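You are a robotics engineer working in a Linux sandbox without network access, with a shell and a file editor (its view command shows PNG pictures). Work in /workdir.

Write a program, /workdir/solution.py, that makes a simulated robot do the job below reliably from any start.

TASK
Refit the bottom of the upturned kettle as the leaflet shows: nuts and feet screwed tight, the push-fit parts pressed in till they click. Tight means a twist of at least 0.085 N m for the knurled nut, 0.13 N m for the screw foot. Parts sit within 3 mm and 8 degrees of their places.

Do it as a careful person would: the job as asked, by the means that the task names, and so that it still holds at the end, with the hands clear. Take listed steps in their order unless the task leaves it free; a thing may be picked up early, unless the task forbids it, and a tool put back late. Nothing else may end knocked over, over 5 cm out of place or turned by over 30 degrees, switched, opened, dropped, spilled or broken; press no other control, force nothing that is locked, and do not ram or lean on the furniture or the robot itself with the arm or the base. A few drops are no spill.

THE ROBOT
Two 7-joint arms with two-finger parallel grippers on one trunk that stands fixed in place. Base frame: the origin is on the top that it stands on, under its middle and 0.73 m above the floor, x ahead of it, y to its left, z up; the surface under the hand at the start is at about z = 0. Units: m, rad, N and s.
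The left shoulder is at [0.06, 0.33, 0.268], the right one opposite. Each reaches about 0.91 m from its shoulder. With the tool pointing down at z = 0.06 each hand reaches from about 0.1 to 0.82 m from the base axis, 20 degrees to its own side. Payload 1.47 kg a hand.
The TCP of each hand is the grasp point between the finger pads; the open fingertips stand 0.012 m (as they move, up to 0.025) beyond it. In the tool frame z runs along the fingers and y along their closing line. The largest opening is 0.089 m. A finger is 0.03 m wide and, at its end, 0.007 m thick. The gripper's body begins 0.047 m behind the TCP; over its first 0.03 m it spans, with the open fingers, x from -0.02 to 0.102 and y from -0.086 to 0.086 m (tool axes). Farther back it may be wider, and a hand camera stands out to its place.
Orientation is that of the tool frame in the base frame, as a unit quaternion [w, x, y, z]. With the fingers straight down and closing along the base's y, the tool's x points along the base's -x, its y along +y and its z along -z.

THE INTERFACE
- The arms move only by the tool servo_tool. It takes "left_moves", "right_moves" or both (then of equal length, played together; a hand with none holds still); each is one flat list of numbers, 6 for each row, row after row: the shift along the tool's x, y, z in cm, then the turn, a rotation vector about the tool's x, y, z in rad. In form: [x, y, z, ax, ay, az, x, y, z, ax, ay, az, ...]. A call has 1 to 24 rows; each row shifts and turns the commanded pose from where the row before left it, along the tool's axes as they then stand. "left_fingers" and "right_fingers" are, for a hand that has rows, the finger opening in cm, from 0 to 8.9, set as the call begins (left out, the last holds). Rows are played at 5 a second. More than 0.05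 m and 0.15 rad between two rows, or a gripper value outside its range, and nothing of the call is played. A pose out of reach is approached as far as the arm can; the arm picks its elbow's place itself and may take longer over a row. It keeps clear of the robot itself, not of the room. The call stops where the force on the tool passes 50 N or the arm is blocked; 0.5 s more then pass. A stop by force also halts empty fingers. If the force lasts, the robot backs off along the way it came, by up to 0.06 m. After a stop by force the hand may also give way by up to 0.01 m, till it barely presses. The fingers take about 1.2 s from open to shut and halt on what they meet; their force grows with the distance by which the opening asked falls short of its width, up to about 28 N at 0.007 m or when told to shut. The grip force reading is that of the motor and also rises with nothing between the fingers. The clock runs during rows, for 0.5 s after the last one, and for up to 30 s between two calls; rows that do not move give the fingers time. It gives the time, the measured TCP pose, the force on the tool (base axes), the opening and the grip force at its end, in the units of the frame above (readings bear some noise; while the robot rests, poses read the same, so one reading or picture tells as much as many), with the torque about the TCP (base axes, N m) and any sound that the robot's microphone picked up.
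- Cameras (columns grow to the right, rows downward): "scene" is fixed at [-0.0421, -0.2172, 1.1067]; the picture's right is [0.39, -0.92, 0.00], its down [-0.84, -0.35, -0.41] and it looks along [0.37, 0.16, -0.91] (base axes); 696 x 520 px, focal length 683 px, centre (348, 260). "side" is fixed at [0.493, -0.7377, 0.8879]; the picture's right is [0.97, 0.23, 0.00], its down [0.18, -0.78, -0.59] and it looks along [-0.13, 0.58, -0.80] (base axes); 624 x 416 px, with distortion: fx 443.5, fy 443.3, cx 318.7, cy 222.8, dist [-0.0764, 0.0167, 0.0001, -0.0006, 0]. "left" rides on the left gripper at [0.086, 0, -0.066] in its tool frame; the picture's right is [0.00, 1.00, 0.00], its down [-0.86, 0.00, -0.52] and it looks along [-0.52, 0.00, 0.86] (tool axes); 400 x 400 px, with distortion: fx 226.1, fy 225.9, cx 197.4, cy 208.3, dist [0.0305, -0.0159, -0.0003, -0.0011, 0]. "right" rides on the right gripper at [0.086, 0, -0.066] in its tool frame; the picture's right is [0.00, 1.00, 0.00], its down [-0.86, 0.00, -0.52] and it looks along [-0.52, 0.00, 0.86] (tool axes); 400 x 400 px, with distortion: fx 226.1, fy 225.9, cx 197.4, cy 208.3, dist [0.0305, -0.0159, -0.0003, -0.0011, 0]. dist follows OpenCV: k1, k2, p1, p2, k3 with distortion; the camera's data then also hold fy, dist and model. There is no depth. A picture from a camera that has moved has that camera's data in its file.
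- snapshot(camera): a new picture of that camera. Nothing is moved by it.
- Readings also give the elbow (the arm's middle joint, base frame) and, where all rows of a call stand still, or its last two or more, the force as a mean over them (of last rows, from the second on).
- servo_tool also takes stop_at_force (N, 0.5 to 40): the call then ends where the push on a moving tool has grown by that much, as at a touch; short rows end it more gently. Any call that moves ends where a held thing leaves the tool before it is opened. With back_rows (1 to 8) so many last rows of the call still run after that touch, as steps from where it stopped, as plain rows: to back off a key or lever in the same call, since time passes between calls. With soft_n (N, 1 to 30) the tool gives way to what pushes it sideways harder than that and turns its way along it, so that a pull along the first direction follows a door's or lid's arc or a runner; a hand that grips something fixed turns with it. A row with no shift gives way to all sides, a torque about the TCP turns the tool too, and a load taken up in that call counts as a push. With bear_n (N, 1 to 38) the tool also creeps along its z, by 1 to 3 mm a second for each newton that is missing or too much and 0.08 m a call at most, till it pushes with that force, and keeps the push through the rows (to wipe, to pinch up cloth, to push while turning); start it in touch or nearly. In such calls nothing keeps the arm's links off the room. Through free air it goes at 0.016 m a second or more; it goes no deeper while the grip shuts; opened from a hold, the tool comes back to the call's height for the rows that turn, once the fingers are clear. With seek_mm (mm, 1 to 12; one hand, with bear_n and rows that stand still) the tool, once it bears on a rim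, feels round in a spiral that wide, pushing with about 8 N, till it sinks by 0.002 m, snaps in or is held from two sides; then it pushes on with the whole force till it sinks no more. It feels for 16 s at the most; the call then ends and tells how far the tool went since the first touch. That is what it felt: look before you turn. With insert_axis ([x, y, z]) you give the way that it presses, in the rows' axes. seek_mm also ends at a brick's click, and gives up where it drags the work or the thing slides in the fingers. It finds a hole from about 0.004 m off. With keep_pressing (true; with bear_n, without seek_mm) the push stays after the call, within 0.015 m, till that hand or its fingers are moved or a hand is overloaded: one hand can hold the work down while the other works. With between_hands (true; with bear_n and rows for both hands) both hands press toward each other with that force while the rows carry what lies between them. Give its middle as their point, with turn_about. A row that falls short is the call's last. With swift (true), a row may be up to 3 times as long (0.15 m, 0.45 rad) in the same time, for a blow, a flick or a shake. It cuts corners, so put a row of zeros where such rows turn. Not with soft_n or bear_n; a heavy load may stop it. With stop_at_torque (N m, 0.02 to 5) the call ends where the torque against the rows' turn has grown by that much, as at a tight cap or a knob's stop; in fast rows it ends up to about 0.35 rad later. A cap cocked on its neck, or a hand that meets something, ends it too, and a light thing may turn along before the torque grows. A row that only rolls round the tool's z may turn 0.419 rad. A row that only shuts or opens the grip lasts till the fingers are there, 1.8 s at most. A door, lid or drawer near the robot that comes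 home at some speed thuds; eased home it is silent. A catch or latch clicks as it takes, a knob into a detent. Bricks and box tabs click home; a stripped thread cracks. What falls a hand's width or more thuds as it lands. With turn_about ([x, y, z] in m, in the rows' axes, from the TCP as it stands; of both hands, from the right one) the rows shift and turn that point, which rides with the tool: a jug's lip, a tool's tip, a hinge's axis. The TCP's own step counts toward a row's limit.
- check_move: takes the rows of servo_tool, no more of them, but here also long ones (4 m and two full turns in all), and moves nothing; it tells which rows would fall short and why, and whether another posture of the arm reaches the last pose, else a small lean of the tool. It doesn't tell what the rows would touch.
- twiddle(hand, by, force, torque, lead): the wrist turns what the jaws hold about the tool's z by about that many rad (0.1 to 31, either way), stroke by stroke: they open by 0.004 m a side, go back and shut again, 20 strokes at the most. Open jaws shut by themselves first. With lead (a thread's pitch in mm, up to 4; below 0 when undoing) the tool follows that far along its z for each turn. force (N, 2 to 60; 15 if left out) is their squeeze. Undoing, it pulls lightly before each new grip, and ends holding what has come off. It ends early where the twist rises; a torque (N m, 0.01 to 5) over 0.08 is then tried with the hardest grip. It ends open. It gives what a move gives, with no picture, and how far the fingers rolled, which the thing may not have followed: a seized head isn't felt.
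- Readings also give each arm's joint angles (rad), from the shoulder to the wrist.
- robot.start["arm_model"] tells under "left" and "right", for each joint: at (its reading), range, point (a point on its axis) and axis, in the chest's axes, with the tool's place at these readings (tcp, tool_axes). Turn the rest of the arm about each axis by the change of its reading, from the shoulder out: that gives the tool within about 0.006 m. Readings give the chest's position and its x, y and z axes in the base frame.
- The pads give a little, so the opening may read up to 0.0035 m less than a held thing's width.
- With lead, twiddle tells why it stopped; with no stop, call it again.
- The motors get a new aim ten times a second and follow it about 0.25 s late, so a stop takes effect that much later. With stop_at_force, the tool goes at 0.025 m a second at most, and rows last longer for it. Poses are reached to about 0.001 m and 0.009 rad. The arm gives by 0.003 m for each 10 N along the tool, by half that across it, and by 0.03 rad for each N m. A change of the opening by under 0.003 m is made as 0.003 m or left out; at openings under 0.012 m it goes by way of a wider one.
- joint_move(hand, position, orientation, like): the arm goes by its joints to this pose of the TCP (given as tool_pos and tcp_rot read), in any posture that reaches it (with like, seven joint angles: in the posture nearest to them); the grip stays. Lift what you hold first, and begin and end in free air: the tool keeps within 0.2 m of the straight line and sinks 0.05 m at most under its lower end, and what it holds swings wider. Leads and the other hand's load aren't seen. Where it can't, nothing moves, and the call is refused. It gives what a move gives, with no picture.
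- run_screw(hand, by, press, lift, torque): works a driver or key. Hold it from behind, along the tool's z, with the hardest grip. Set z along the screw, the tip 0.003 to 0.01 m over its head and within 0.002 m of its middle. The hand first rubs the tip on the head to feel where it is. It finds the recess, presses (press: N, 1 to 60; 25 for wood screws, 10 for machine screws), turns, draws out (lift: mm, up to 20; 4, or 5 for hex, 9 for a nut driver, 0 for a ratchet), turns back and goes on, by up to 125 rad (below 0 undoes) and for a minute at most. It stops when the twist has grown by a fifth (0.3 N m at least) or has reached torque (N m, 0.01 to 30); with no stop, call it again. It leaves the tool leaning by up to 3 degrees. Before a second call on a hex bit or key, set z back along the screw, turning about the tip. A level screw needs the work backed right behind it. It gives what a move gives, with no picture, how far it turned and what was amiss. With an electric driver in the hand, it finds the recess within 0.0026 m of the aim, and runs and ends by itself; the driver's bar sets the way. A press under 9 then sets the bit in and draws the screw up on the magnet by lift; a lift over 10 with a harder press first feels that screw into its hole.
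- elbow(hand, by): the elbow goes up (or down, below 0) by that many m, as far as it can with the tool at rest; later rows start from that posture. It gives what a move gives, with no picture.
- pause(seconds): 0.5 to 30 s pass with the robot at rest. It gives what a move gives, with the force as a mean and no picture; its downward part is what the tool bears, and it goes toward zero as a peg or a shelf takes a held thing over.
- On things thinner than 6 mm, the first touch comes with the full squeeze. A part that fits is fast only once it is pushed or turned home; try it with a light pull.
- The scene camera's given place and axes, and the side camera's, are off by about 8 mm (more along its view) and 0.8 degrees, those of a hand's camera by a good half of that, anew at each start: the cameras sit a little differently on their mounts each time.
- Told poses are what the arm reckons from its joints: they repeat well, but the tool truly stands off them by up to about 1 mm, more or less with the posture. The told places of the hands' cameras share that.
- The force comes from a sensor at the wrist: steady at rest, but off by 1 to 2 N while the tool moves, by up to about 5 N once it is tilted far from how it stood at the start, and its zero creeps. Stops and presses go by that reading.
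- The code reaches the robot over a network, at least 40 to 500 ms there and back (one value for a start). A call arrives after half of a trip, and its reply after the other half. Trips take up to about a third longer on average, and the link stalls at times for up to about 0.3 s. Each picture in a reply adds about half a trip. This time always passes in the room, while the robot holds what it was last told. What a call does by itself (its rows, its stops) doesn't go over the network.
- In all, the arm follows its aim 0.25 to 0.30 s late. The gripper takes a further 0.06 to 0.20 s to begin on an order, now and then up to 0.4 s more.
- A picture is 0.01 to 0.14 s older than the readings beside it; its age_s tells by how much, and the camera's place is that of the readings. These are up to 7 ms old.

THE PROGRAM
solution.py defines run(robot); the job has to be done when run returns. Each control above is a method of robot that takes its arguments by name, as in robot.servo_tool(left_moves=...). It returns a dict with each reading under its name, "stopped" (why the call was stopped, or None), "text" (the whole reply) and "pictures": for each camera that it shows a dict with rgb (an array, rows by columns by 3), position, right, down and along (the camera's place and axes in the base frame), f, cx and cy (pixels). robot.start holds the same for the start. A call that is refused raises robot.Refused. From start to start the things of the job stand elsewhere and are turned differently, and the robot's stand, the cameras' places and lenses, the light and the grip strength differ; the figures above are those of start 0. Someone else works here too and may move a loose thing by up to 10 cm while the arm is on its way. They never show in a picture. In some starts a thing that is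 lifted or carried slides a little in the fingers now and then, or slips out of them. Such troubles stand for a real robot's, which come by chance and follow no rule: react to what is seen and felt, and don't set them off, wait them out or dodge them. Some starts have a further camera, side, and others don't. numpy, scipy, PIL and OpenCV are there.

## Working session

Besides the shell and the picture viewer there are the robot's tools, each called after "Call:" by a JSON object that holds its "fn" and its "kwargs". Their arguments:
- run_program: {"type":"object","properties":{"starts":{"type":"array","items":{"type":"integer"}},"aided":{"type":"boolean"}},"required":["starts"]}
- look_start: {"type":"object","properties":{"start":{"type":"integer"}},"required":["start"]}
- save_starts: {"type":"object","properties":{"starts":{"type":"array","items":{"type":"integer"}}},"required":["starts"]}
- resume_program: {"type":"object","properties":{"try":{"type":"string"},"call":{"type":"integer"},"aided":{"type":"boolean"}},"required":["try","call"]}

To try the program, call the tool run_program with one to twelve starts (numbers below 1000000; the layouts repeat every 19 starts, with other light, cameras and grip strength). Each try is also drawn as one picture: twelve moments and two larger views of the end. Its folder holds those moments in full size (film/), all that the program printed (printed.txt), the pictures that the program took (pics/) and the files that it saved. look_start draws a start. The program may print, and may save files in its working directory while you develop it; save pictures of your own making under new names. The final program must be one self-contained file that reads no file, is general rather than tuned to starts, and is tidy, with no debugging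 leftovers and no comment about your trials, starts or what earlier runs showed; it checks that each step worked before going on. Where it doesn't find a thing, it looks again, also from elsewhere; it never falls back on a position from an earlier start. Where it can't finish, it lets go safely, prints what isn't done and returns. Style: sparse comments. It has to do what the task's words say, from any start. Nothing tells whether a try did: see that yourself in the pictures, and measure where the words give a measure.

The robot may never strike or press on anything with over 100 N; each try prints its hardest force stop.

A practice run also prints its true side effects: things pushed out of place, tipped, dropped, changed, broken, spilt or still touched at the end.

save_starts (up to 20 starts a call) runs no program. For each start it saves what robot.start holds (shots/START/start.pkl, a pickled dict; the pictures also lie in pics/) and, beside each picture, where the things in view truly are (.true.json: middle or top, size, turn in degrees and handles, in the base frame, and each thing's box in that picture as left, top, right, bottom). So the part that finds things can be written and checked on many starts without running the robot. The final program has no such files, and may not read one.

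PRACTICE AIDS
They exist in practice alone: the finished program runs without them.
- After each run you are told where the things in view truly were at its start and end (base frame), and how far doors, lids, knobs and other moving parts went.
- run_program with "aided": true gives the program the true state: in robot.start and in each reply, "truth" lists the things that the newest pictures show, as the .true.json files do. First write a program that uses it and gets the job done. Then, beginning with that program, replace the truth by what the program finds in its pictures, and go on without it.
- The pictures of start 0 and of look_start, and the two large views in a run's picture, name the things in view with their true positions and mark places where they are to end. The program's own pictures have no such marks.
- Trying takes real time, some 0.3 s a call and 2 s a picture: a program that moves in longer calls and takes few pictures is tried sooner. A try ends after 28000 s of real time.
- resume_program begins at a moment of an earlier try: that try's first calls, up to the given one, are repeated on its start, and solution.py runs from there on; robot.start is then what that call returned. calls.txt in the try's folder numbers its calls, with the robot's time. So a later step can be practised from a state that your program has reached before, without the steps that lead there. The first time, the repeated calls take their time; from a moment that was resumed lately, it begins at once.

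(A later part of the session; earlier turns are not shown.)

```bash
cd /workdir && cat dev/src/h_scene.py
```

```text
# ---------------------------------------------------------------- knowing the workplace

EYE_AXIS = np.array([-0.5176, 0.0, 0.8556])
ALIKE = {VENT: SPACER, FOOT: SPACER, PADDLE: RED_LINK}
LOW_THINGS = (at(), shape(slab(4000, 4000, -100, 34)))


def eye_pose(target, distance, yaw, tilt):
    """The tool pose from which the hand's camera looks at a target; at a tilt of 31 degrees it looks straight down."""
    T = at(*target, yaw) @ spin(y=tilt) @ DOWN
    return moved(T, -T[:3, :3] @ (EYE_AXIS * distance + CAMERA))


def family(thing):
    return ALIKE.get(thing.kind, thing.kind)


def confusable(one, other):
    """Whether two sightings are of the same thing."""
    small, large = sorted([one, other], key=lambda thing: max(thing.kind.extent))
    if family(one) is family(other):
        return size((one.middle - other.middle)[:2]) < 0.008 + 0.3 * max(large.kind.extent)
    return family(small).paint in large.kind.paints and clearance([large.solid], small.middle[None, None], 0.0)[0] < 0.004


class Scene(Body):
    """What is known of the room, the kettle and the parts, and the looking that keeps it up to date."""

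    def __init__(self, robot):
        super().__init__(robot)
        self.kettle = None
        self.leaflet = None
        self.sought = None
        self.refuted = []
        self.walls = []
        self.loose = []
        self.fitted = []
        x, y = np.mgrid[0:0.8:0.02, -0.56:0.57:0.02]
        self.cells = np.c_[x.ravel(), y.ravel(), 0 * x.ravel()]
        self.seen = np.zeros(len(self.cells), bool)
        self.bare = np.zeros(len(self.cells), bool)

    def solids(self):
        return [(self.kettle, KETTLE_HULL), LOW_THINGS] + [thing.solid for thing in self.known(COVER)]

    def known(self, kind):
        return sorted([thing for thing in self.loose if thing.kind is kind], key=lambda thing: -thing.trust)

    def assembly(self):
        """The kettle's top with the parts fitted so far, as one shape."""
        kinds = [step.kind for step in self.fitted]
        covered = COVER in kinds
        shown = self.fitted[kinds.index(SWITCH_ARM):] if covered else self.fitted
        bodies = [step.kind.body + np.r_[step.seat[:2, 3], 0, 0, 0, step.seat[2, 3], step.seat[2, 3], 0] for step in shown[::-1]]
        return np.vstack(bodies + [KETTLE[[0, -3, -2, -1]] if covered else KETTLE])

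    def arm_solids(self):
        out = []
        for arm in self.arms:
            centres = arm.link_centres(arm.chain(arm.q[None]))[0] / MM
            out.append((at(), shape(*[disc(2 * r, max(z - r, 0), z + r, x, y) for (x, y, z), r in zip(centres, LINKS[:, 4])], disc(140, 0, 14, *arm.base[:2] / MM))))
        return out

    def view(self, arm, picture):
        view = View(picture, arm.lens, hand_solids(arm))
        view.arm, view.tool = arm, arm.pose
        view.robot = self.arm_solids() + [(self.other(arm).pose, shape(slab(150, 180, -160, 25, 35)))]
        view.held = [(arm.pose @ arm.held.pose, arm.held.kind.body)] if arm.held else []
        arm.last_view = view
        return view

    def look(self, arm):
        self.call("pause", seconds=0.5)
        reply = self.robot.snapshot(camera=arm.name)
        keep(self, arm, reply)  # DEV
        return self.view(arm, reply["pictures"][arm.name])

    def go(self, arm, goal, posture=None):
        self.park(self.other(arm))
        self.travel(arm, goal, posture)

    def map_room(self, views, margin):
        masks = [~view.shadow(view.screens + view.robot + [(self.kettle, KETTLE_BULK)], int(4 + margin / MM)) for view in views]
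        self.leaflet = spot_leaflet(views[:4], masks[:4])
        face = self.leaflet @ LEAFLET_LEAN
        self.walls = spot_walls(views, [mask & ~view.shadow([(face, LEAFLET)], 6) for view, mask in zip(views, masks)], self.leaflet)
        extra = margin / MM
        self.room = CAMERA_STAND + [
            (face, shape(slab(60, 436 + 2 * extra, 0, 308 + extra, 27 - extra))), (self.leaflet, shape(slab(140, 436, 0, 130, 140))),
            *[(wall, shape(slab(1000, 4000, 0, 2000, 485 - extra))) for wall in self.walls]]
        self.plan_parking()

    def get_bearings(self):
        """Finds the kettle and the room from where the hands stand, then learns where the cameras sit."""
        views = [self.view(arm, self.robot.start["pictures"][arm.name]) for arm in self.arms]
        for arm in self.arms:
            q = np.r_[arm.q[:6], wrap(arm.q[6] + 80 * DEG)]
            q[6] = np.clip(q[6], arm.low[6] + 0.1, arm.high[6] - 0.1)
            self.swing(arm, q, arm.pose @ inv(arm.tool(arm.q[None])[0]) @ arm.tool(q[None])[0])
            views.append(self.look(arm))
        fits = []
        for view in views[1], views[0], views[3], views[2]:
            fits.append(spot_kettle(view))
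            if fits[-1][1] > 0.6:
                break
        pose, agree = max(fits, key=lambda fit: fit[1])
        if agree < 0.3:
            raise Trouble("the kettle is not to be seen")
        self.kettle = at(*pose[:2, 3], KETTLE_TOP, heading(pose))
        self.map_room(views, 0.018)
        for arm in self.arms:
            views += self.calibrate(arm)
        for view in views:
            view.pose = view.told @ view.arm.lens
        self.map_room(views, 0.0)
        return views

    def calibrate(self, arm):
        views, fits, yaws = [], [], []
        for distance, tilt in [(0.19, 0), (0.19, 31), (0.19, 0), (0.24, 15), (0.2, 20), (0.2, 0), (0.21, 31), (0.22, 10)]:
            goals = [eye_pose(self.kettle[:3, 3], distance, yaw, tilt * DEG) for yaw in ROUND[::2]]
            Q, costs = self.postures(arm, goals)
            for yaw in yaws:
                costs += 2 * np.maximum(np.cos(ROUND[::2] - yaw) + 0.3, 0) ** 2
            costs[self.gaps(arm, Q)[1] < 0.018] = np.inf
            best = costs.argmin()
            if not np.isfinite(costs[best]):
                continue
            self.go(arm, goals[best], Q[best])
            view = self.look(arm)
            fit, agree = match_kettle(view, self.kettle, 0.028)
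            note("CAL", arm.name, round(ROUND[::2][best] / DEG), (fit[:3, 3] / MM).round(1), round(heading(fit) / DEG, 1), round(agree, 2))  # DEV
            if agree > 0.45:
                views.append(view)
                fits.append(fit)
                yaws.append(ROUND[::2][best])
            if len(views) >= 4:
                kettle, agree, lens = fit_lens(views, fits)
                note("LENS", arm.name, (lens[:3, 3] / MM).round(2), (turn_of(lens) / DEG).round(2), (kettle[:3, 3] / MM).round(2), round(heading(kettle) / DEG, 2), round(agree, 2))  # DEV
                if agree > 0.5:
                    self.kettle, arm.lens = kettle, lens
                    return views
        raise Trouble("the %s camera does not show the kettle well" % arm.name)

    def table_mask(self, view):
        """The pixels in which nothing hides the table."""
        standing = [(self.kettle, KETTLE_HULL), (self.leaflet @ LEAFLET_LEAN, LEAFLET), (self.leaflet, shape(slab(160, 430, 0, 2, 78)))]
        hidden = view.shadow(view.screens + view.robot + view.held, 5) | view.shadow(CAMERA_STAND + standing, 3)
        rows, columns = np.indices(hidden.shape)
        points = view.on_level(np.dstack([columns, rows]), 0).reshape(hidden.shape + (3,))
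        for wall in self.walls:
            hidden |= carry(inv(wall), points)[..., 0] > -0.004
        return ~hidden & (size(points - view.pose[:3, 3]) < 0.62)

    def well_seen(self, view, points):
        way = view.pose[:3, 3] - points
        return view.holds(view.project(points), 14) & (size(way) < 0.43) & (way[:, 2] > 0.66 * size(way))

    def in_reach(self, points):
        reach = np.minimum(*[size((points - arm.base)[:, :2]) for arm in self.arms])
        free = clearance(self.room + [(self.kettle, KETTLE_BULK)], (points * (1, 1, 0) + 0.005 * UP)[:, None], 0.0)
        return (reach > 0.085) & (reach < 0.72) & (points[:, 0] > -0.005) & (free > 0.004)

    def scan(self, view):
        """Brings the list of loose things up to date with a picture; returns the things that it shows."""
        clear = self.table_mask(view)
        if clear.mean() < 0.04:
            return []
        found = self.scan_cover(view, clear)
        clear &= ~view.shadow([thing.solid for thing in self.known(COVER)], 4)
        if clear.mean() < 0.02:
            return found
        evidence = Evidence(view, clear)
        bare = np.float32(evidence.filled < -0.5)
        pixels, shown = view.project(self.cells), self.well_seen(view, self.cells)
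        shown &= sample(cv2.erode(np.float32(clear), np.ones((7, 7))), pixels) > 0.5
        self.seen |= shown
        self.bare[shown] = sample(cv2.blur(bare, (11, 11)), pixels[shown]) > 0.85

        def gone(thing):
            """Whether bare table shows in its place, or this picture should show it better than the one that did."""
            spots, distance = view.project(thing.filling()), size(thing.middle - view.pose[:3, 3])
            if thing.kind is COVER or distance > 0.45:
                return False
            open_share, bare_share = (np.mean(sample(mask, spots) * view.holds(spots, 8)) for mask in (np.float32(clear), bare))
            return bare_share > 0.7 or open_share > 0.99 and thing.trust < 0.45 * min(1, 0.2 / distance)

        covers = [thing.solid for thing in self.known(COVER)]
        earlier = [thing for thing in self.loose if not gone(thing) and (thing.kind is COVER or clearance(covers, thing.middle[None, None], 0.0)[0] > 0)]
        for thing in evidence.things(self.sought):
            distance = size(thing.middle - view.pose[:3, 3])
            thing.trust *= min(1, 0.2 / distance)
            thing.evidence = [evidence] if distance < CLOSE else []
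            thing.doubtful = thing.trust < 0.16
            if thing.doubtful and (thing.kind is not self.sought or any(size(thing.middle - place) < 0.015 for place in self.refuted)):
                continue
            if not self.in_reach(thing.middle[None])[0]:
                continue
            same = [old for old in earlier if confusable(old, thing)]
            plain = thing.trust > 0.4 or thing.trust > 0.22 and all(old.kind is thing.kind for old in same)
            if thing.evidence and plain or all(thing.weight > old.weight for old in same):
                earlier = [old for old in earlier if old not in same]
                found.append(thing)
        self.loose = earlier + [thing for thing in found if thing not in earlier]
        note("scan", [(t.kind.name, (t.middle / MM).round().tolist(), round(float(t.trust), 2)) for t in found])  # DEV
        return found

    def scan_cover(self, view, clear):
        if any(step.kind is COVER for step in self.fitted) or any(arm.held and arm.held.kind is COVER for arm in self.arms):
            return []

        def share_shown(pose):
            rim = view.project(carry(pose, np.c_[0.07 * np.cos(ROUND), 0.07 * np.sin(ROUND), 0.035 + 0 * ROUND]))
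            return np.mean(sample(np.float32(clear), rim) * view.holds(rim))

        pose, agree = spot_cover(view, clear)
        cover = Thing(COVER, pose, agree * share_shown(pose) * (agree > 0.5))
        for old in self.known(COVER):
            if cover.trust > 0.35 or cover.trust > old.trust or (share_shown(old.pose) > 0.55 and apart(old.pose, pose) > 0.02):
                self.loose.remove(old)
        if cover.trust < 0.15 or self.known(COVER):
            return []
        self.loose.append(cover)
        return [cover]

    def survey(self, enough, distance=0.3, near=None):
        """Looks at the table, or at the part of it near a given place, the largest unseen piece first."""
        wanted = self.in_reach(self.cells)
        worth = wanted * (1.0 if near is None else np.interp(size((self.cells - near)[:, :2]), (0.04, 0.13, 0.17), (6, 1, 0)))
        if not worth.any():
            return
        plans = []
        for arm in self.arms:
            targets = self.cells[self.random.choice(len(worth), 110, p=worth / worth.sum())]
            goals = [eye_pose(target, distance, self.random.uniform(0, 2 * np.pi), self.random.choice([10, 31]) * DEG) for target in targets]
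            Q, costs = self.postures(arm, goals)
            costs[self.gaps(arm, Q)[1] < 0.025] = np.inf
            for goal, q, cost in zip(goals, Q, costs):
                if cost < 3:
                    view = copy.copy(arm.last_view)
                    view.pose = goal @ inv(view.tool) @ view.pose
                    view.screens = [(goal, view.screens[0][1])]
                    shown = wanted & self.well_seen(view, self.cells)
                    shown[shown] = view.sees(self.cells[shown] + 0.003 * UP, self.room[:3] + [(self.kettle, KETTLE_HULL)])
                    plans.append((arm, goal, q, cost, shown))
        last = None
        while plans and not enough():
            gains = [worth[shown & ~self.seen].sum() * (1 if arm is last else 0.6) / (1 + 0.3 * cost) for arm, _, _, cost, shown in plans]
            last, goal, q, _, shown = plans.pop(int(np.argmax(gains)))
            note("SURVEY", last.name, (shown & ~self.seen).sum(), "left", (wanted & ~self.seen).sum(), len(plans))  # DEV
            if worth[shown & ~self.seen].sum() < 4:
                break
            try:
                self.go(last, goal, q)
            except Trouble:
                continue
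            self.scan(self.look(last))
            worth = worth * np.where(shown, 0.4, 1)

    def look_round(self, thing):
        """Goes to where a thing shows from another side."""
        eyes = [evidence.view.pose[:3, 3] for evidence in thing.evidence] + thing.eyes
        options = []
        for arm in [thing.evidence[-1].view.arm] if thing.evidence else self.arms:
            goals = np.array([eye_pose(thing.middle, distance, yaw, tilt * DEG) for yaw in ROUND[::2]
                              for distance, tilt in ((0.165, 0), (0.175, 20), (0.19, 45), (0.19, -12))])
            Q, costs = self.postures(arm, goals, 0.04)
            costs[self.hand_gap(arm, goals, 0.04) < 0.01] = np.inf
            for goal, q, cost in zip(goals, Q, costs):
                eye = carry(goal, CAMERA)
                if np.isfinite(cost) and not blocked(KETTLE_HULL, carry(inv(self.kettle), thing.middle[None]), carry(inv(self.kettle), eye))[0]:
                    options.append((cost + sum(40 * max(0.13 - size(eye - other), 0) for other in eyes), arm, goal, q))
        if not options:
            self.dismiss(thing)
            raise Trouble("no good view of the %s" % thing.kind.name)
        _, arm, goal, q = min(options, key=lambda option: option[0])
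        thing.eyes.append(carry(goal, CAMERA))
        self.fingers(arm, 0.04)
        self.go(arm, goal, q)
        return arm

    def dismiss(self, thing):
        self.loose = [old for old in self.loose if old is not thing]
        self.refuted.append(thing.middle)

    def check_alike(self, kind):
        """Looks closely at what may have been mistaken for something else from afar."""
        alike = [thing for thing in self.loose if ALIKE.get(kind, kind) is family(thing) and not thing.measured]
        needed = [step.kind for step in STEPS[len(self.fitted):]]
        for thing in sorted(alike, key=lambda thing: (needed.count(thing.kind) - len(self.known(thing.kind)), thing.trust)):
            if not self.known(kind) and thing in self.loose:
                self.examine(self.look_round(thing), thing)

    def find(self, kind, near=None):
        for distance, place in [(0.23, near)] * (near is not None) + [(0.3, None), (0.3, None), (0.2, None)]:
            if place is None:
                self.check_alike(kind)
            if not self.known(kind):
                self.sought, self.seen[:] = kind, False
                self.survey(lambda: self.known(kind), distance, place)
        if not self.known(kind):
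            raise Lost("no %s is to be seen" % kind.name)
        return self.known(kind)[0]

    def examine(self, arm, thing):
        """Takes a close look at a thing; returns it as it is now, or None where it is no longer there."""
        view = self.look(arm)
        found = [new for new in self.scan(view) if family(new) is family(thing)]
        new = min(found, key=lambda new: size(new.middle - thing.middle), default=None)
        if new is None or size(new.middle - thing.middle) > 0.012 + 0.3 * max(thing.kind.extent):
            if thing in self.loose and thing.misses < 2 and new is None:
                thing.misses += 1
                thing.doubtful = not thing.measured
                return thing
            self.dismiss(thing)
            return None
        self.loose = [old for old in self.loose if old is not thing or old is new]
        if new.kind is COVER:
            new.pose = sharpen([view], COVER, new.pose, 0.0015)
        elif new.evidence:
            others = [old.solid for old in self.loose if old is not new and old.kind is not COVER]
            new.propped = clearance(others, new.filling()[None], 0.0)[0] < 1.5 * MM
            if size(new.middle - thing.middle) < 0.014:
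                new.evidence = [old for old in thing.evidence if old.view.arm is arm and apart(old.view.pose, view.pose) > 0.04][-2:] + new.evidence
                new.rivals += [thing] * thing.expected
            decide(new)
        new.measured = True
        return new if new.kind is thing.kind else None

    def track_kettle(self, view, span=0.004):
        """Measures the kettle anew, since it is loose in its cradle."""
        body = self.assembly()
        pose = search([view], body, self.kettle, grid(FLAT, (span, 0.001), (span, 0.001), (8 * span, 0.016)), view.held, every=2)
        pose, agree, _ = refine([view], body, pose, others=view.held)
        note("kettle", (pose[:2, 3] / MM).round(2), round(heading(pose) / DEG, 2), round(agree, 2))  # DEV
        if agree > 0.33:
            self.kettle = pose
        elif span < 0.01:
            self.track_kettle(view, 0.012)
        else:
            raise Trouble("the kettle is not where it was")
```

```bash
cd /workdir && cat dev/src/i_grasp.py dev/src/d_parts.py
```

```text
# ---------------------------------------------------------------- planning grasps

PAD_GAP = 1.7 * MM


class Plan:
    """A way to a tool pose: by the joints to the hover pose, then straight in."""

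    def __init__(self, cost, arm, goal, hover, posture, opening, tag):
        self.cost, self.arm, self.goal, self.hover, self.posture, self.opening, self.tag = cost, arm, goal, hover, posture, opening, tag
        self.way = (hover - goal)[:3, 3] / apart(hover, goal)


class Grasp:
    """A tool pose in a part's frame; lay is the turn to set the part down in, None where it goes to the kettle."""

    def __init__(self, pose, width, cost=0.0, lay=None):
        self.pose, self.width, self.cost, self.lay = pose, width, cost, lay
        self.onward = None


def closings(kind, up):
    """The level lines that a part can be pinched along: prism, frame (y along the line, z up) and width."""
    for prism, axes in kind.pinches:
        low, high = bounds(prism)
        if axes != "r":
            lines = [np.eye(3)["xyz".index(axis)] for axis in axes]
        elif abs(up[2]) > 0.7:
            lines = np.c_[np.cos(ROUND), np.sin(ROUND), 0 * ROUND][:12]
        else:
            lines = [np.cross(UP, up) / size(up[:2])]
        for line in lines:
            if abs(line @ up) < 0.45:
                ahead = np.cross(line, up) / size(np.cross(line, up))
                T = at(*(low + high) / 2)
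                T[:3, :3] = np.c_[ahead, line, np.cross(ahead, line)]
                yield prism, T, 2 * prism[0, 2] if axes == "r" else np.abs(line) @ (high - low)


def fitting_grasps(step):
    """Grasps from straight above on the upright part."""
    for _, T, width in closings(step.kind, UP):
        if width < 0.05:
            for half in 0, np.pi:
                yield Grasp(at(*T[:2, 3], step.tip + fingertip(width), heading(T) + half) @ DOWN, width)


def moving_grasps(thing, righting, cramped=False):
    """Grasps to set a part down elsewhere: as it lies or, with the hand leaning one way and then the other,
    a quarter turn nearer upright. For a cramped place there are also grasps with the pads' edges."""
    kind, up = thing.kind, thing.pose[2, :3]
    filling = carry(inv(thing.pose), thing.filling())
    face = np.mgrid[-16:16.1, 0:1, -16:16.1].reshape(3, -1).T * MM
    aside, deep = np.mgrid[-20:20.1, -5:14:0.5].reshape(2, -1) * MM
    zones = np.digitize(aside, (-0.012, -0.006, 0.006, 0.012)) * 2 + (deep > 0.003) if cramped else 0 * aside
    for prism, T, width in closings(kind, up):
        touch = face[depth(prism, carry(T, face + (0, width / 2 - 0.25 * MM, 0))) < 0]
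        points = carry(inv(T), filling)
        turns = [0] if not righting else [turn for turn in (np.pi / 2, -np.pi / 2) if (spin(y=turn) @ inv(T))[2, 2] > up[2] + 0.5]
        for turn in turns:
            leans = -np.sign(turn) * np.array([30, 36, 45, 54, 60]) if turn else np.array([0, 20, -20, 35, -35, 50, -50, 60, -60])
            for lean in leans * DEG:
                x, _, z = (touch @ spin(y=lean)[:3, :3]).T
                covered = ((np.abs(x - aside[:, None]) < PAD - MM) & (z > -deep[:, None]) & (z < 0.024 - deep[:, None])).sum(1) / len(touch)
                before, after = (-aside * np.sin(a) - deep * np.cos(a) - PAD * abs(np.sin(a)) - carry(spin(y=b), points)[:, 2].min()
                                 for a, b in ((lean, 0), (lean + turn, turn)))
                drop = np.maximum(PAD_GAP - after, 0)
                cost = 0.7 / (covered + 0.02) + 20 * np.abs(aside) + 0.8 * lean ** 2 + (drop > 0) + drop * (300 + 900 * (kind.extent[2] > 0.02))
                cost += 3 * (kind is PILOT and width > 0.02)
                for floor, zone in itertools.product((PAD_GAP,) if turn or cramped else (PAD_GAP, 0.005, 0.008), set(zones)):
                    allowed = (before >= floor) & (covered > 0.13) & (zones == zone)
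                    i = np.where(allowed, cost, np.inf).argmin()
                    if allowed[i]:
                        for half in 0, np.pi:
                            pose = T @ spin(y=lean) @ at(aside[i], 0, fingertip(width) - deep[i], half) @ DOWN
                            lay = (spin(y=turn) @ inv(T) if turn else thing.pose).copy()
                            lay[:3, 3] = 0
                            if carry(at(z=drop[i]) @ kind.resting(lay) @ pose, palm_balls(width + 0.012)[:, :3]).T[2].min() > 0.026:
                                yield Grasp(pose, width, cost[i], lay)


class Planner(Scene):
    def __init__(self, robot):
        super().__init__(robot)
        self.seating = {}
        self.tried = []
        self.stay = 1.5

    def fine_gap(self, poses, opening):
        """How far the hand keeps from everything but the table under its fingers."""
        near = [thing.solid for thing in self.loose if size(poses[:, :3, 3] - thing.middle).min() < 0.2]
        solids = self.room + near + [(self.kettle, KETTLE_BULK), (self.kettle, self.assembly())]
        fingers, palm = finger_balls(opening), palm_balls(opening)
        return np.minimum(clearance(solids, carry(poses, fingers[:, :3]), fingers[:, 3], 0.01),
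                          clearance(solids + [TABLE], carry(poses, palm[:, :3]), palm[:, 3] + 0.004, 0.01))

    def plans(self, arms, goals, opening, costs=None, tags=None):
        """Plans for those tool poses that can be reached, straight down or along the fingers."""
        goals = np.array(goals)
        gaps = self.fine_gap(goals, opening)
        free = np.flatnonzero(gaps > 0.3 * MM)
        leaning = free[goals[free, 2, 2] > -0.98]
        index, ways = np.r_[free, leaning], np.vstack([np.tile(UP, (len(free), 1)), -goals[leaning, :3, 2]])
        if not len(index):
            return []
        goals, gaps, rise = goals[index], gaps[index], np.full(len(index), 0.05)
        for _ in range(12):
            cramped = self.hand_gap(arms[0], moved(goals, ways * rise[:, None]), opening) < 0.012
            rise += 0.01 * cramped
            if not cramped.any():
                break
        for share in 0.12, 0.3, 0.5, 0.75:
            gaps = np.minimum(gaps, self.fine_gap(moved(goals, ways * rise[:, None] * share), opening))
        keep = np.flatnonzero(~cramped & (gaps > 0.3 * MM))
        hovers = moved(goals, ways * rise[:, None])
        out = []
        for arm in arms if len(keep) else []:
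            for k, q, cost in zip(keep, *self.postures(arm, hovers[keep], opening, [goals[keep]])):
                cost += 400 * max(0.0055 - gaps[k], 0) + 8 * rise[k] + (0 if costs is None else costs[index[k]])
                cost += sum(3 for old in self.tried if old.arm is arm and apart(old.goal, goals[k]) < 0.025 and size(turn_of(inv(old.goal) @ goals[k])) < 0.5)
                if np.isfinite(cost):
                    out.append(Plan(cost, arm, goals[k], hovers[k], q, opening, index[k] if tags is None else tags[index[k]]))
        return out

    def stands_at(self, arm, pose):
        return apart(arm.pose, pose) < 0.016 and size(turn_of(inv(arm.pose) @ pose)) < 0.22

    def cheapest(self, plans):
        """The best plan; one whose hover pose the hand already has counts for more."""
        return min(filter(None, plans), key=lambda plan: plan.cost - self.stay * self.stands_at(plan.arm, plan.hover), default=None)

    def seat_plans(self, arms, step, grasp):
        """Plans to bring a part in this grasp to its seat, at each turn that suits it."""
        yaws = np.arange(0, 2 * np.pi - 0.01, step.kind.period or 15 * DEG)
        return self.plans(arms, [self.kettle @ step.seat @ at(yaw=yaw) @ grasp.pose for yaw in yaws], grasp.width + 0.006)

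    def best_grasp(self, thing, grasps, arms):
        best = None
        grasps = sorted(grasps, key=lambda grasp: grasp.cost)
        for margin, extra in (0.012, 0), (0.007, 2.5):
            for first in range(0, len(grasps), 48):
                for width in {round(grasp.width, 4) for grasp in grasps[first:first + 48]}:
                    some = [grasp for grasp in grasps[first:first + 48] if round(grasp.width, 4) == width]
                    if best is None or some[0].cost + extra < best.cost + self.stay - 0.5:
                        costs = [grasp.cost + extra for grasp in some]
                        plans = self.plans(arms, [thing.pose @ grasp.pose for grasp in some], min(width + margin, 0.0885), costs, some)
                        best = self.cheapest(plans + [best])
        return best

    def seating_grasps(self, arm, step):
        """The grasps with which an arm can bring the step's part to its seat."""
        if self.seating.get(arm, (None,))[0] is not step:
            grasps, onward, load, arm.load = list(fitting_grasps(step)), {}, arm.load, arm.load[:0]
            for grasp in grasps:
                key = round((heading(grasp.pose) + 1e-3) % step.kind.period, 2) if step.kind.period else 0
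                if key not in onward:
                    onward[key] = min(self.seat_plans([arm], step, grasp), key=lambda plan: plan.cost, default=None)
                grasp.onward = onward[key]
                grasp.cost = grasp.onward.cost if grasp.onward else np.inf
            self.seating[arm], arm.load = (step, [grasp for grasp in grasps if grasp.onward]), load
        return self.seating[arm][1]

    def plan_grasp(self, thing, step):
        """The grasp that takes a part to its seat or, failing that, one that brings it nearer to being so taken."""
        plan = None
        if not thing.propped:
            righting = [] if thing.upright else list(moving_grasps(thing, True))
            choices = [self.seating_grasps(arm, step) if thing.upright else righting for arm in self.arms]
            plan = self.cheapest([self.best_grasp(thing, grasps, [arm]) for arm, grasps in zip(self.arms, choices)])
        excess = plan.cost - min(grasp.cost for grasps in choices for grasp in grasps) if plan else np.inf
        if excess > 2.5 + 3 * thing.shifts:
            shift = self.best_grasp(thing, moving_grasps(thing, False), self.arms)
            if shift and shift.cost + 0.5 < excess:
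                return shift
        return plan or self.best_grasp(thing, moving_grasps(thing, False, True), self.arms)

    def free_spots(self, arms, kind):
        """Bare places on the table with room for the hand, the best first."""
        radius = size(kind.extent[:2]) / 2
        tall = self.room + [(self.kettle, KETTLE_HULL)] + [(at(*arm.base), shape(disc(150, 0, 300))) for arm in self.arms]
        column = self.cells[:, None] + UP * np.array([[0.01], [0.15]])
        roomy = clearance(tall, column, 0.0, 0.16)
        around = clearance([thing.solid for thing in self.loose], column[:, :1], radius, 0.06)
        bare = np.array([self.bare[size(self.cells - cell) < radius + 0.022].all() for cell in self.cells])
        cost = 1.5 * size((self.cells - arms[0].pose[:3, 3])[:, :2]) - 7 * roomy - 14 * around
        cost += sum(5 * np.maximum(np.abs(size(self.cells - arm.base) - 0.38) - 0.08, 0) for arm in arms)
        cost += 3 * (~bare | (np.abs(self.cells[:, 1]) + radius > 0.54)) + 9 * (around < 0.02) + 9 * (roomy < 0.05 + radius)
        spots = []
        for _ in range(6):
            spots.append((self.cells[cost.argmin()], cost.min()))
            cost = cost + 9 * (size(self.cells - spots[-1][0]) < 0.07)
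        return spots

    def onward_costs(self, step, places, resting):
        """What it costs to take a part again from each place."""
        if resting[2, 2] > 0.97:
            options = [(arm, grasp) for arm in self.arms for grasp in self.seating_grasps(arm, step)[:4 if step.kind.period else 1]]
        else:
            grasps = sorted(moving_grasps(Thing(step.kind, resting, 1), True), key=lambda grasp: grasp.cost)
            options = [(arm, grasp) for arm in self.arms for grasp in grasps[:3]]
        costs, loads = np.full(len(places), 15.0), [arm.load for arm in self.arms]
        for arm, grasp in options:
            arm.load = arm.load[:0]
            for plan in self.plans([arm], places @ resting @ grasp.pose, min(grasp.width + 0.012, 0.0885)):
                costs[plan.tag] = min(costs[plan.tag], plan.cost + grasp.cost)
        self.arms[0].load, self.arms[1].load = loads
        return costs if step.kind.period or abs(resting[2, 2]) < 0.97 else np.repeat(costs.reshape(-1, 12).min(1), 12)

    def plan_put(self, arm, step, lay):
        """Where to set the held part down, so that it can be taken well from there. The plan's tag is the part as it will lie."""
        held = arm.held
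        resting = held.kind.resting(lay)
        tool = resting @ inv(held.pose)
        drop = max(PAD_GAP - 0.7 * MM - carry(tool, [(x, 0, fingertip(held.width)) for x in (-PAD, PAD)])[:, 2].min(), 0)
        spots = self.free_spots([arm] if self.seating_grasps(arm, step) else [arm, self.other(arm)], held.kind)
        places = np.array([at(*spot[:2], 0, yaw) for spot, _ in spots for yaw in ROUND[::2]])
        costs = np.repeat([cost for _, cost in spots], 12) + self.onward_costs(step, places, resting)
        things = [Thing(held.kind, place @ resting, 0.6) for place in places]
        plans = self.plans([arm], moved(places @ tool, drop * UP), min(held.width + 0.012, 0.0885), costs, things)
        if not plans:
            raise Trouble("no place to set the %s down" % held.kind.name)
        return self.cheapest(plans)


# ---------------------------------------------------------------- the things of the job

def ring_of_posts(d, z0, z1, cut=0):
    return [disc(d, z0, z1, 61 * np.cos(a), 61 * np.sin(a), cut) for a in np.radians([60, 180, 300])]


KETTLE_TOP = 0.1547
LEAFLET_LEAN = spin(y=29 * DEG)
LEAFLET = shape(slab(0.6, 430, 0, 305))

# The kettle's frame lies in the middle of its plate, x towards the handle.
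KETTLE = shape(
    disc(143.5, -12, -1.7), disc(132, -1.7, 0),
    slab(15.4, 11.6, 0, 5, -30, 15, 3), slab(11, 7, 0, 5.1, -30, 15, 1, cut=1),
    slab(15.4, 11.6, 0, 5, -30, -15, 3), slab(11, 7, 0, 5.1, -30, -15, 1, cut=1),
    slab(21.2, 15.6, 0, 6, 56, 0, 3), slab(17.5, 11.2, 0, 6.1, 56, 0, 1, cut=1),
    disc(13.5, 0, 6, 31, 21), disc(9.2, 0, 6.1, 31, 21, cut=1), disc(21.8, 0, 2.8), disc(18.5, 0, 2.9, cut=1),
    disc(5.2, 0, 12.7, 31, -21), disc(4, 0, 23.5, 0, 35), disc(4, 0, 23.5, 0, -35),
    *ring_of_posts(10, 0, 31.5), *ring_of_posts(4.8, 31.5, 43.2))
KETTLE_BULK = shape(disc(144, -155, -12), slab(48, 24, -140, 0, x=88),
                    slab(204, 168, -155, -143, x=17), slab(45, 70, -155, -75, x=95))
KETTLE_HULL = np.vstack([KETTLE_BULK, shape(disc(147, -12, 45), slab(36, 24, 0, 30, x=84))])
UPRIGHT, FLIPPED, ON_FACE, ON_BACK, ON_END = np.eye(4), spin(x=np.pi), spin(x=np.pi / 2), spin(x=-np.pi / 2), spin(y=np.pi / 2)
ROUND = np.arange(24) * 15 * DEG


class Kind:
    """A sort of part.

    rests: the ways it can lie, each with the turn (degrees) that repeats its look; trim: prisms of another paint;
    pinches: prisms to hold it by, each with the axes that the fingers may close along (r: any radius).
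    """

    def __init__(self, name, paint, prisms, rests, pinches, trim=None):
        self.name, self.paint, self.body = name, paint, shape(*prisms)
        self.paints = [(trim or {}).get(i, paint) for i in range(len(prisms))]
        self.pinches = [(shape(prism), axes) for prism, axes in pinches]
        low, high = bounds(self.body)
        self.middle, self.extent = (low + high) / 2, high - low
        if max(self.extent) < 0.027:
            self.pinches.append((shape(slab(8, 6, 0, high[2] / MM)), "z"))
        self.rests = [(self.resting(turn), period * DEG) for turn, period in rests]
        self.period = self.rests[0][1]

    def resting(self, turn):
        body, down = self.body[self.body[:, 7] == 0], -turn[2, :3]
        lowest = (body[:, :2] @ down[:2] + (body[:, 2:4] - body[:, 4:5]) @ np.abs(down[:2]) + body[:, 4] * size(down[:2])
                  + (body[:, 5:7] * down[2]).max(1)).max()
        return at(z=lowest - down @ self.middle) @ turn @ at(*-self.middle)


def tube(name, paint, outer, inner, height):
    return Kind(name, paint, [disc(outer, 0, height), disc(inner, -1, height + 1, cut=1)],
                [(UPRIGHT, 0), (ON_FACE, 180)], [(disc(outer, 0, height), "r")])


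def link(paint):
    return Kind(paint + " link", paint, [slab(10, 6, 0, 8, r=1), slab(14, 12, 8, 23, r=1)],
                [(UPRIGHT, 180), (ON_FACE, 360), (ON_END, 360), (FLIPPED, 180)], [(slab(14, 12, 8, 23), "xy")], {0: "brass"})


ANY_WAY = [(UPRIGHT, 0), (ON_FACE, 360), (FLIPPED, 0)]
SPACER = tube("ceramic spacer", "white", 12, 4.6, 14)
PIPE = tube("steam pipe", "green", 12, 7, 26)
NUT = tube("knurled nut", "brass", 14, 4.7, 10.6)
SEAL = tube("coupler seal", "rubber", 31, 22, 10.7)
BLUE_LINK, RED_LINK = link("blue"), link("red")
CUT_OUT = Kind("thermal cut-out", "brown", [disc(17, 0, 3), disc(17.6, 3, 13)], ANY_WAY, [(disc(17.6, 3, 13), "r")], {0: "brass"})
PILOT = Kind("pilot light", "amber", [disc(8, 0, 8), disc(12, 8, 22.5)], ANY_WAY[:2], [(disc(12, 8, 22), "r")], {0: "brass"})
CONTROL = Kind("kettle control", "dark", [slab(28, 86, 0, 3.7, r=7.3), disc(21.8, 3.7, 29), disc(16.4, 29, 29.1),
                                          disc(4.6, -1, 4, 0, 35, cut=1), disc(4.6, -1, 4, 0, -35, cut=1)],
               [(UPRIGHT, 180), (ON_END, 360), (FLIPPED, 180)], [(disc(21.8, 8, 29), "r")], {2: "brass"})
SWITCH_ARM = Kind("switch arm", "white", [slab(51, 10, 10, 19, -10.5), slab(21, 10, 0, 19, 25.5), slab(16, 9, 0, 10, -8), slab(6, 6, 19, 25, 26)],
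                  [(UPRIGHT, 360), (ON_FACE, 360), (ON_BACK, 360), (FLIPPED, 360)], [(slab(16, 10, 0, 19, -8), "yz"), (slab(72, 10, 10, 19), "x")])
COVER = Kind("bottom cover", None, [disc(146.6, 0, 35), slab(40, 20, 35, 35.1, -12, 38), disc(35.6, 35, 44), disc(24, 20, 45, cut=1),
                                    disc(10, 30, 36, 33, -28, cut=1), *ring_of_posts(5.6, 30, 36, cut=1)],
             [(UPRIGHT, 360)], [(disc(35.6, 35, 44), "r")])
FOOT = Kind("screw foot", "beige", [disc(18.6, 0, 12), disc(16.8, 12, 14.6), disc(5.4, -1, 9, cut=1)], ANY_WAY, [(disc(18.6, 0, 12), "r")])
PADDLE = Kind("switch paddle", "red", [disc(20, 0, 8), slab(19.6, 19.6, 8, 11.7, r=1.5), slab(7, 7, -1, 7, cut=1)],
              [(UPRIGHT, 90), (ON_FACE, 360), (FLIPPED, 90)], [(slab(20, 20, 0, 11.7), "xy")])
VENT = Kind("vent cap", "white", [disc(9, 0, 5), disc(16, 5, 13.5)], ANY_WAY, [(disc(16, 5, 13.5), "r")])
HOLDER = Kind("holder", "wood", [slab(160, 40, 0, 9.5, r=1), *[slab(17, 14, 9.5, 16, x, 0, 3) for x in (-55, 0, 55)]], [(UPRIGHT, 180)], [])
SNUG = (PIPE, PILOT, VENT)
TUBES = (SPACER, PIPE, NUT, SEAL)
KINDS = [SPACER, CUT_OUT, BLUE_LINK, RED_LINK, PIPE, PILOT, CONTROL, NUT, SEAL, SWITCH_ARM, FOOT, PADDLE, VENT, HOLDER]


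class Step:
    """Where a part goes on the kettle, and how (all in mm).

    tip: where the fingertips hold it, over its underside; meets: how far over its seat it meets what guides it;
    sinks: how far over its seat it stops by itself; finish: what has to be done from there.
    """

    def __init__(self, kind, seat, tip, meets, sinks, finish, pitch=0, twist=0):
        self.kind, self.seat, self.finish = kind, at(*np.multiply(seat, MM)), finish
        self.tip, self.meets, self.sinks, self.pitch, self.twist = tip * MM, meets * MM, sinks * MM, pitch * MM, twist


STEPS = [
    *[Step(SPACER, (0, y, 0), 7.5, 23.5, 0, "lay") for y in (35, -35)],
    Step(CUT_OUT, (0, 0, 0), 5, 2.8, 0, "lay"),
    Step(BLUE_LINK, (-30, 15, 0), 11, 5, 1.3, "click"),
    Step(RED_LINK, (-30, -15, 0), 11, 5, 1.3, "click"),
    Step(PIPE, (31, -21, 0), 15, 12.7, 0, "work_on"),
    Step(PILOT, (31, 21, 0), 12, 6, 1.3, "click"),
    Step(CONTROL, (0, 0, 14), 16, 9.5, 0, "lay"),
    *[Step(NUT, (0, y, 17.7), 3, 6, 4, "screw", pitch=0.7, twist=0.14) for y in (35, -35)],
    Step(SEAL, (0, 0, 17.7), 4, 25.3, 25.3, "slip_over"),
    Step(SWITCH_ARM, (64, 0, 0), 9, 6, 1.3, "click"),
    Step(COVER, (0, 0, 0), 37, 14, 0, "lay"),
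    *[Step(FOOT, (x, y, 35), 3, 8.2, 4.6, "screw", pitch=0.8, twist=0.21) for x, y in ((-61, 0), (30.5, 52.8), (30.5, -52.8))],
    Step(PADDLE, (90, 0, 18.3), 3, 6.7, 1.3, "click"),
    Step(VENT, (33, -28, 31.1), 7, 3.9, 1.3, "click")]
```

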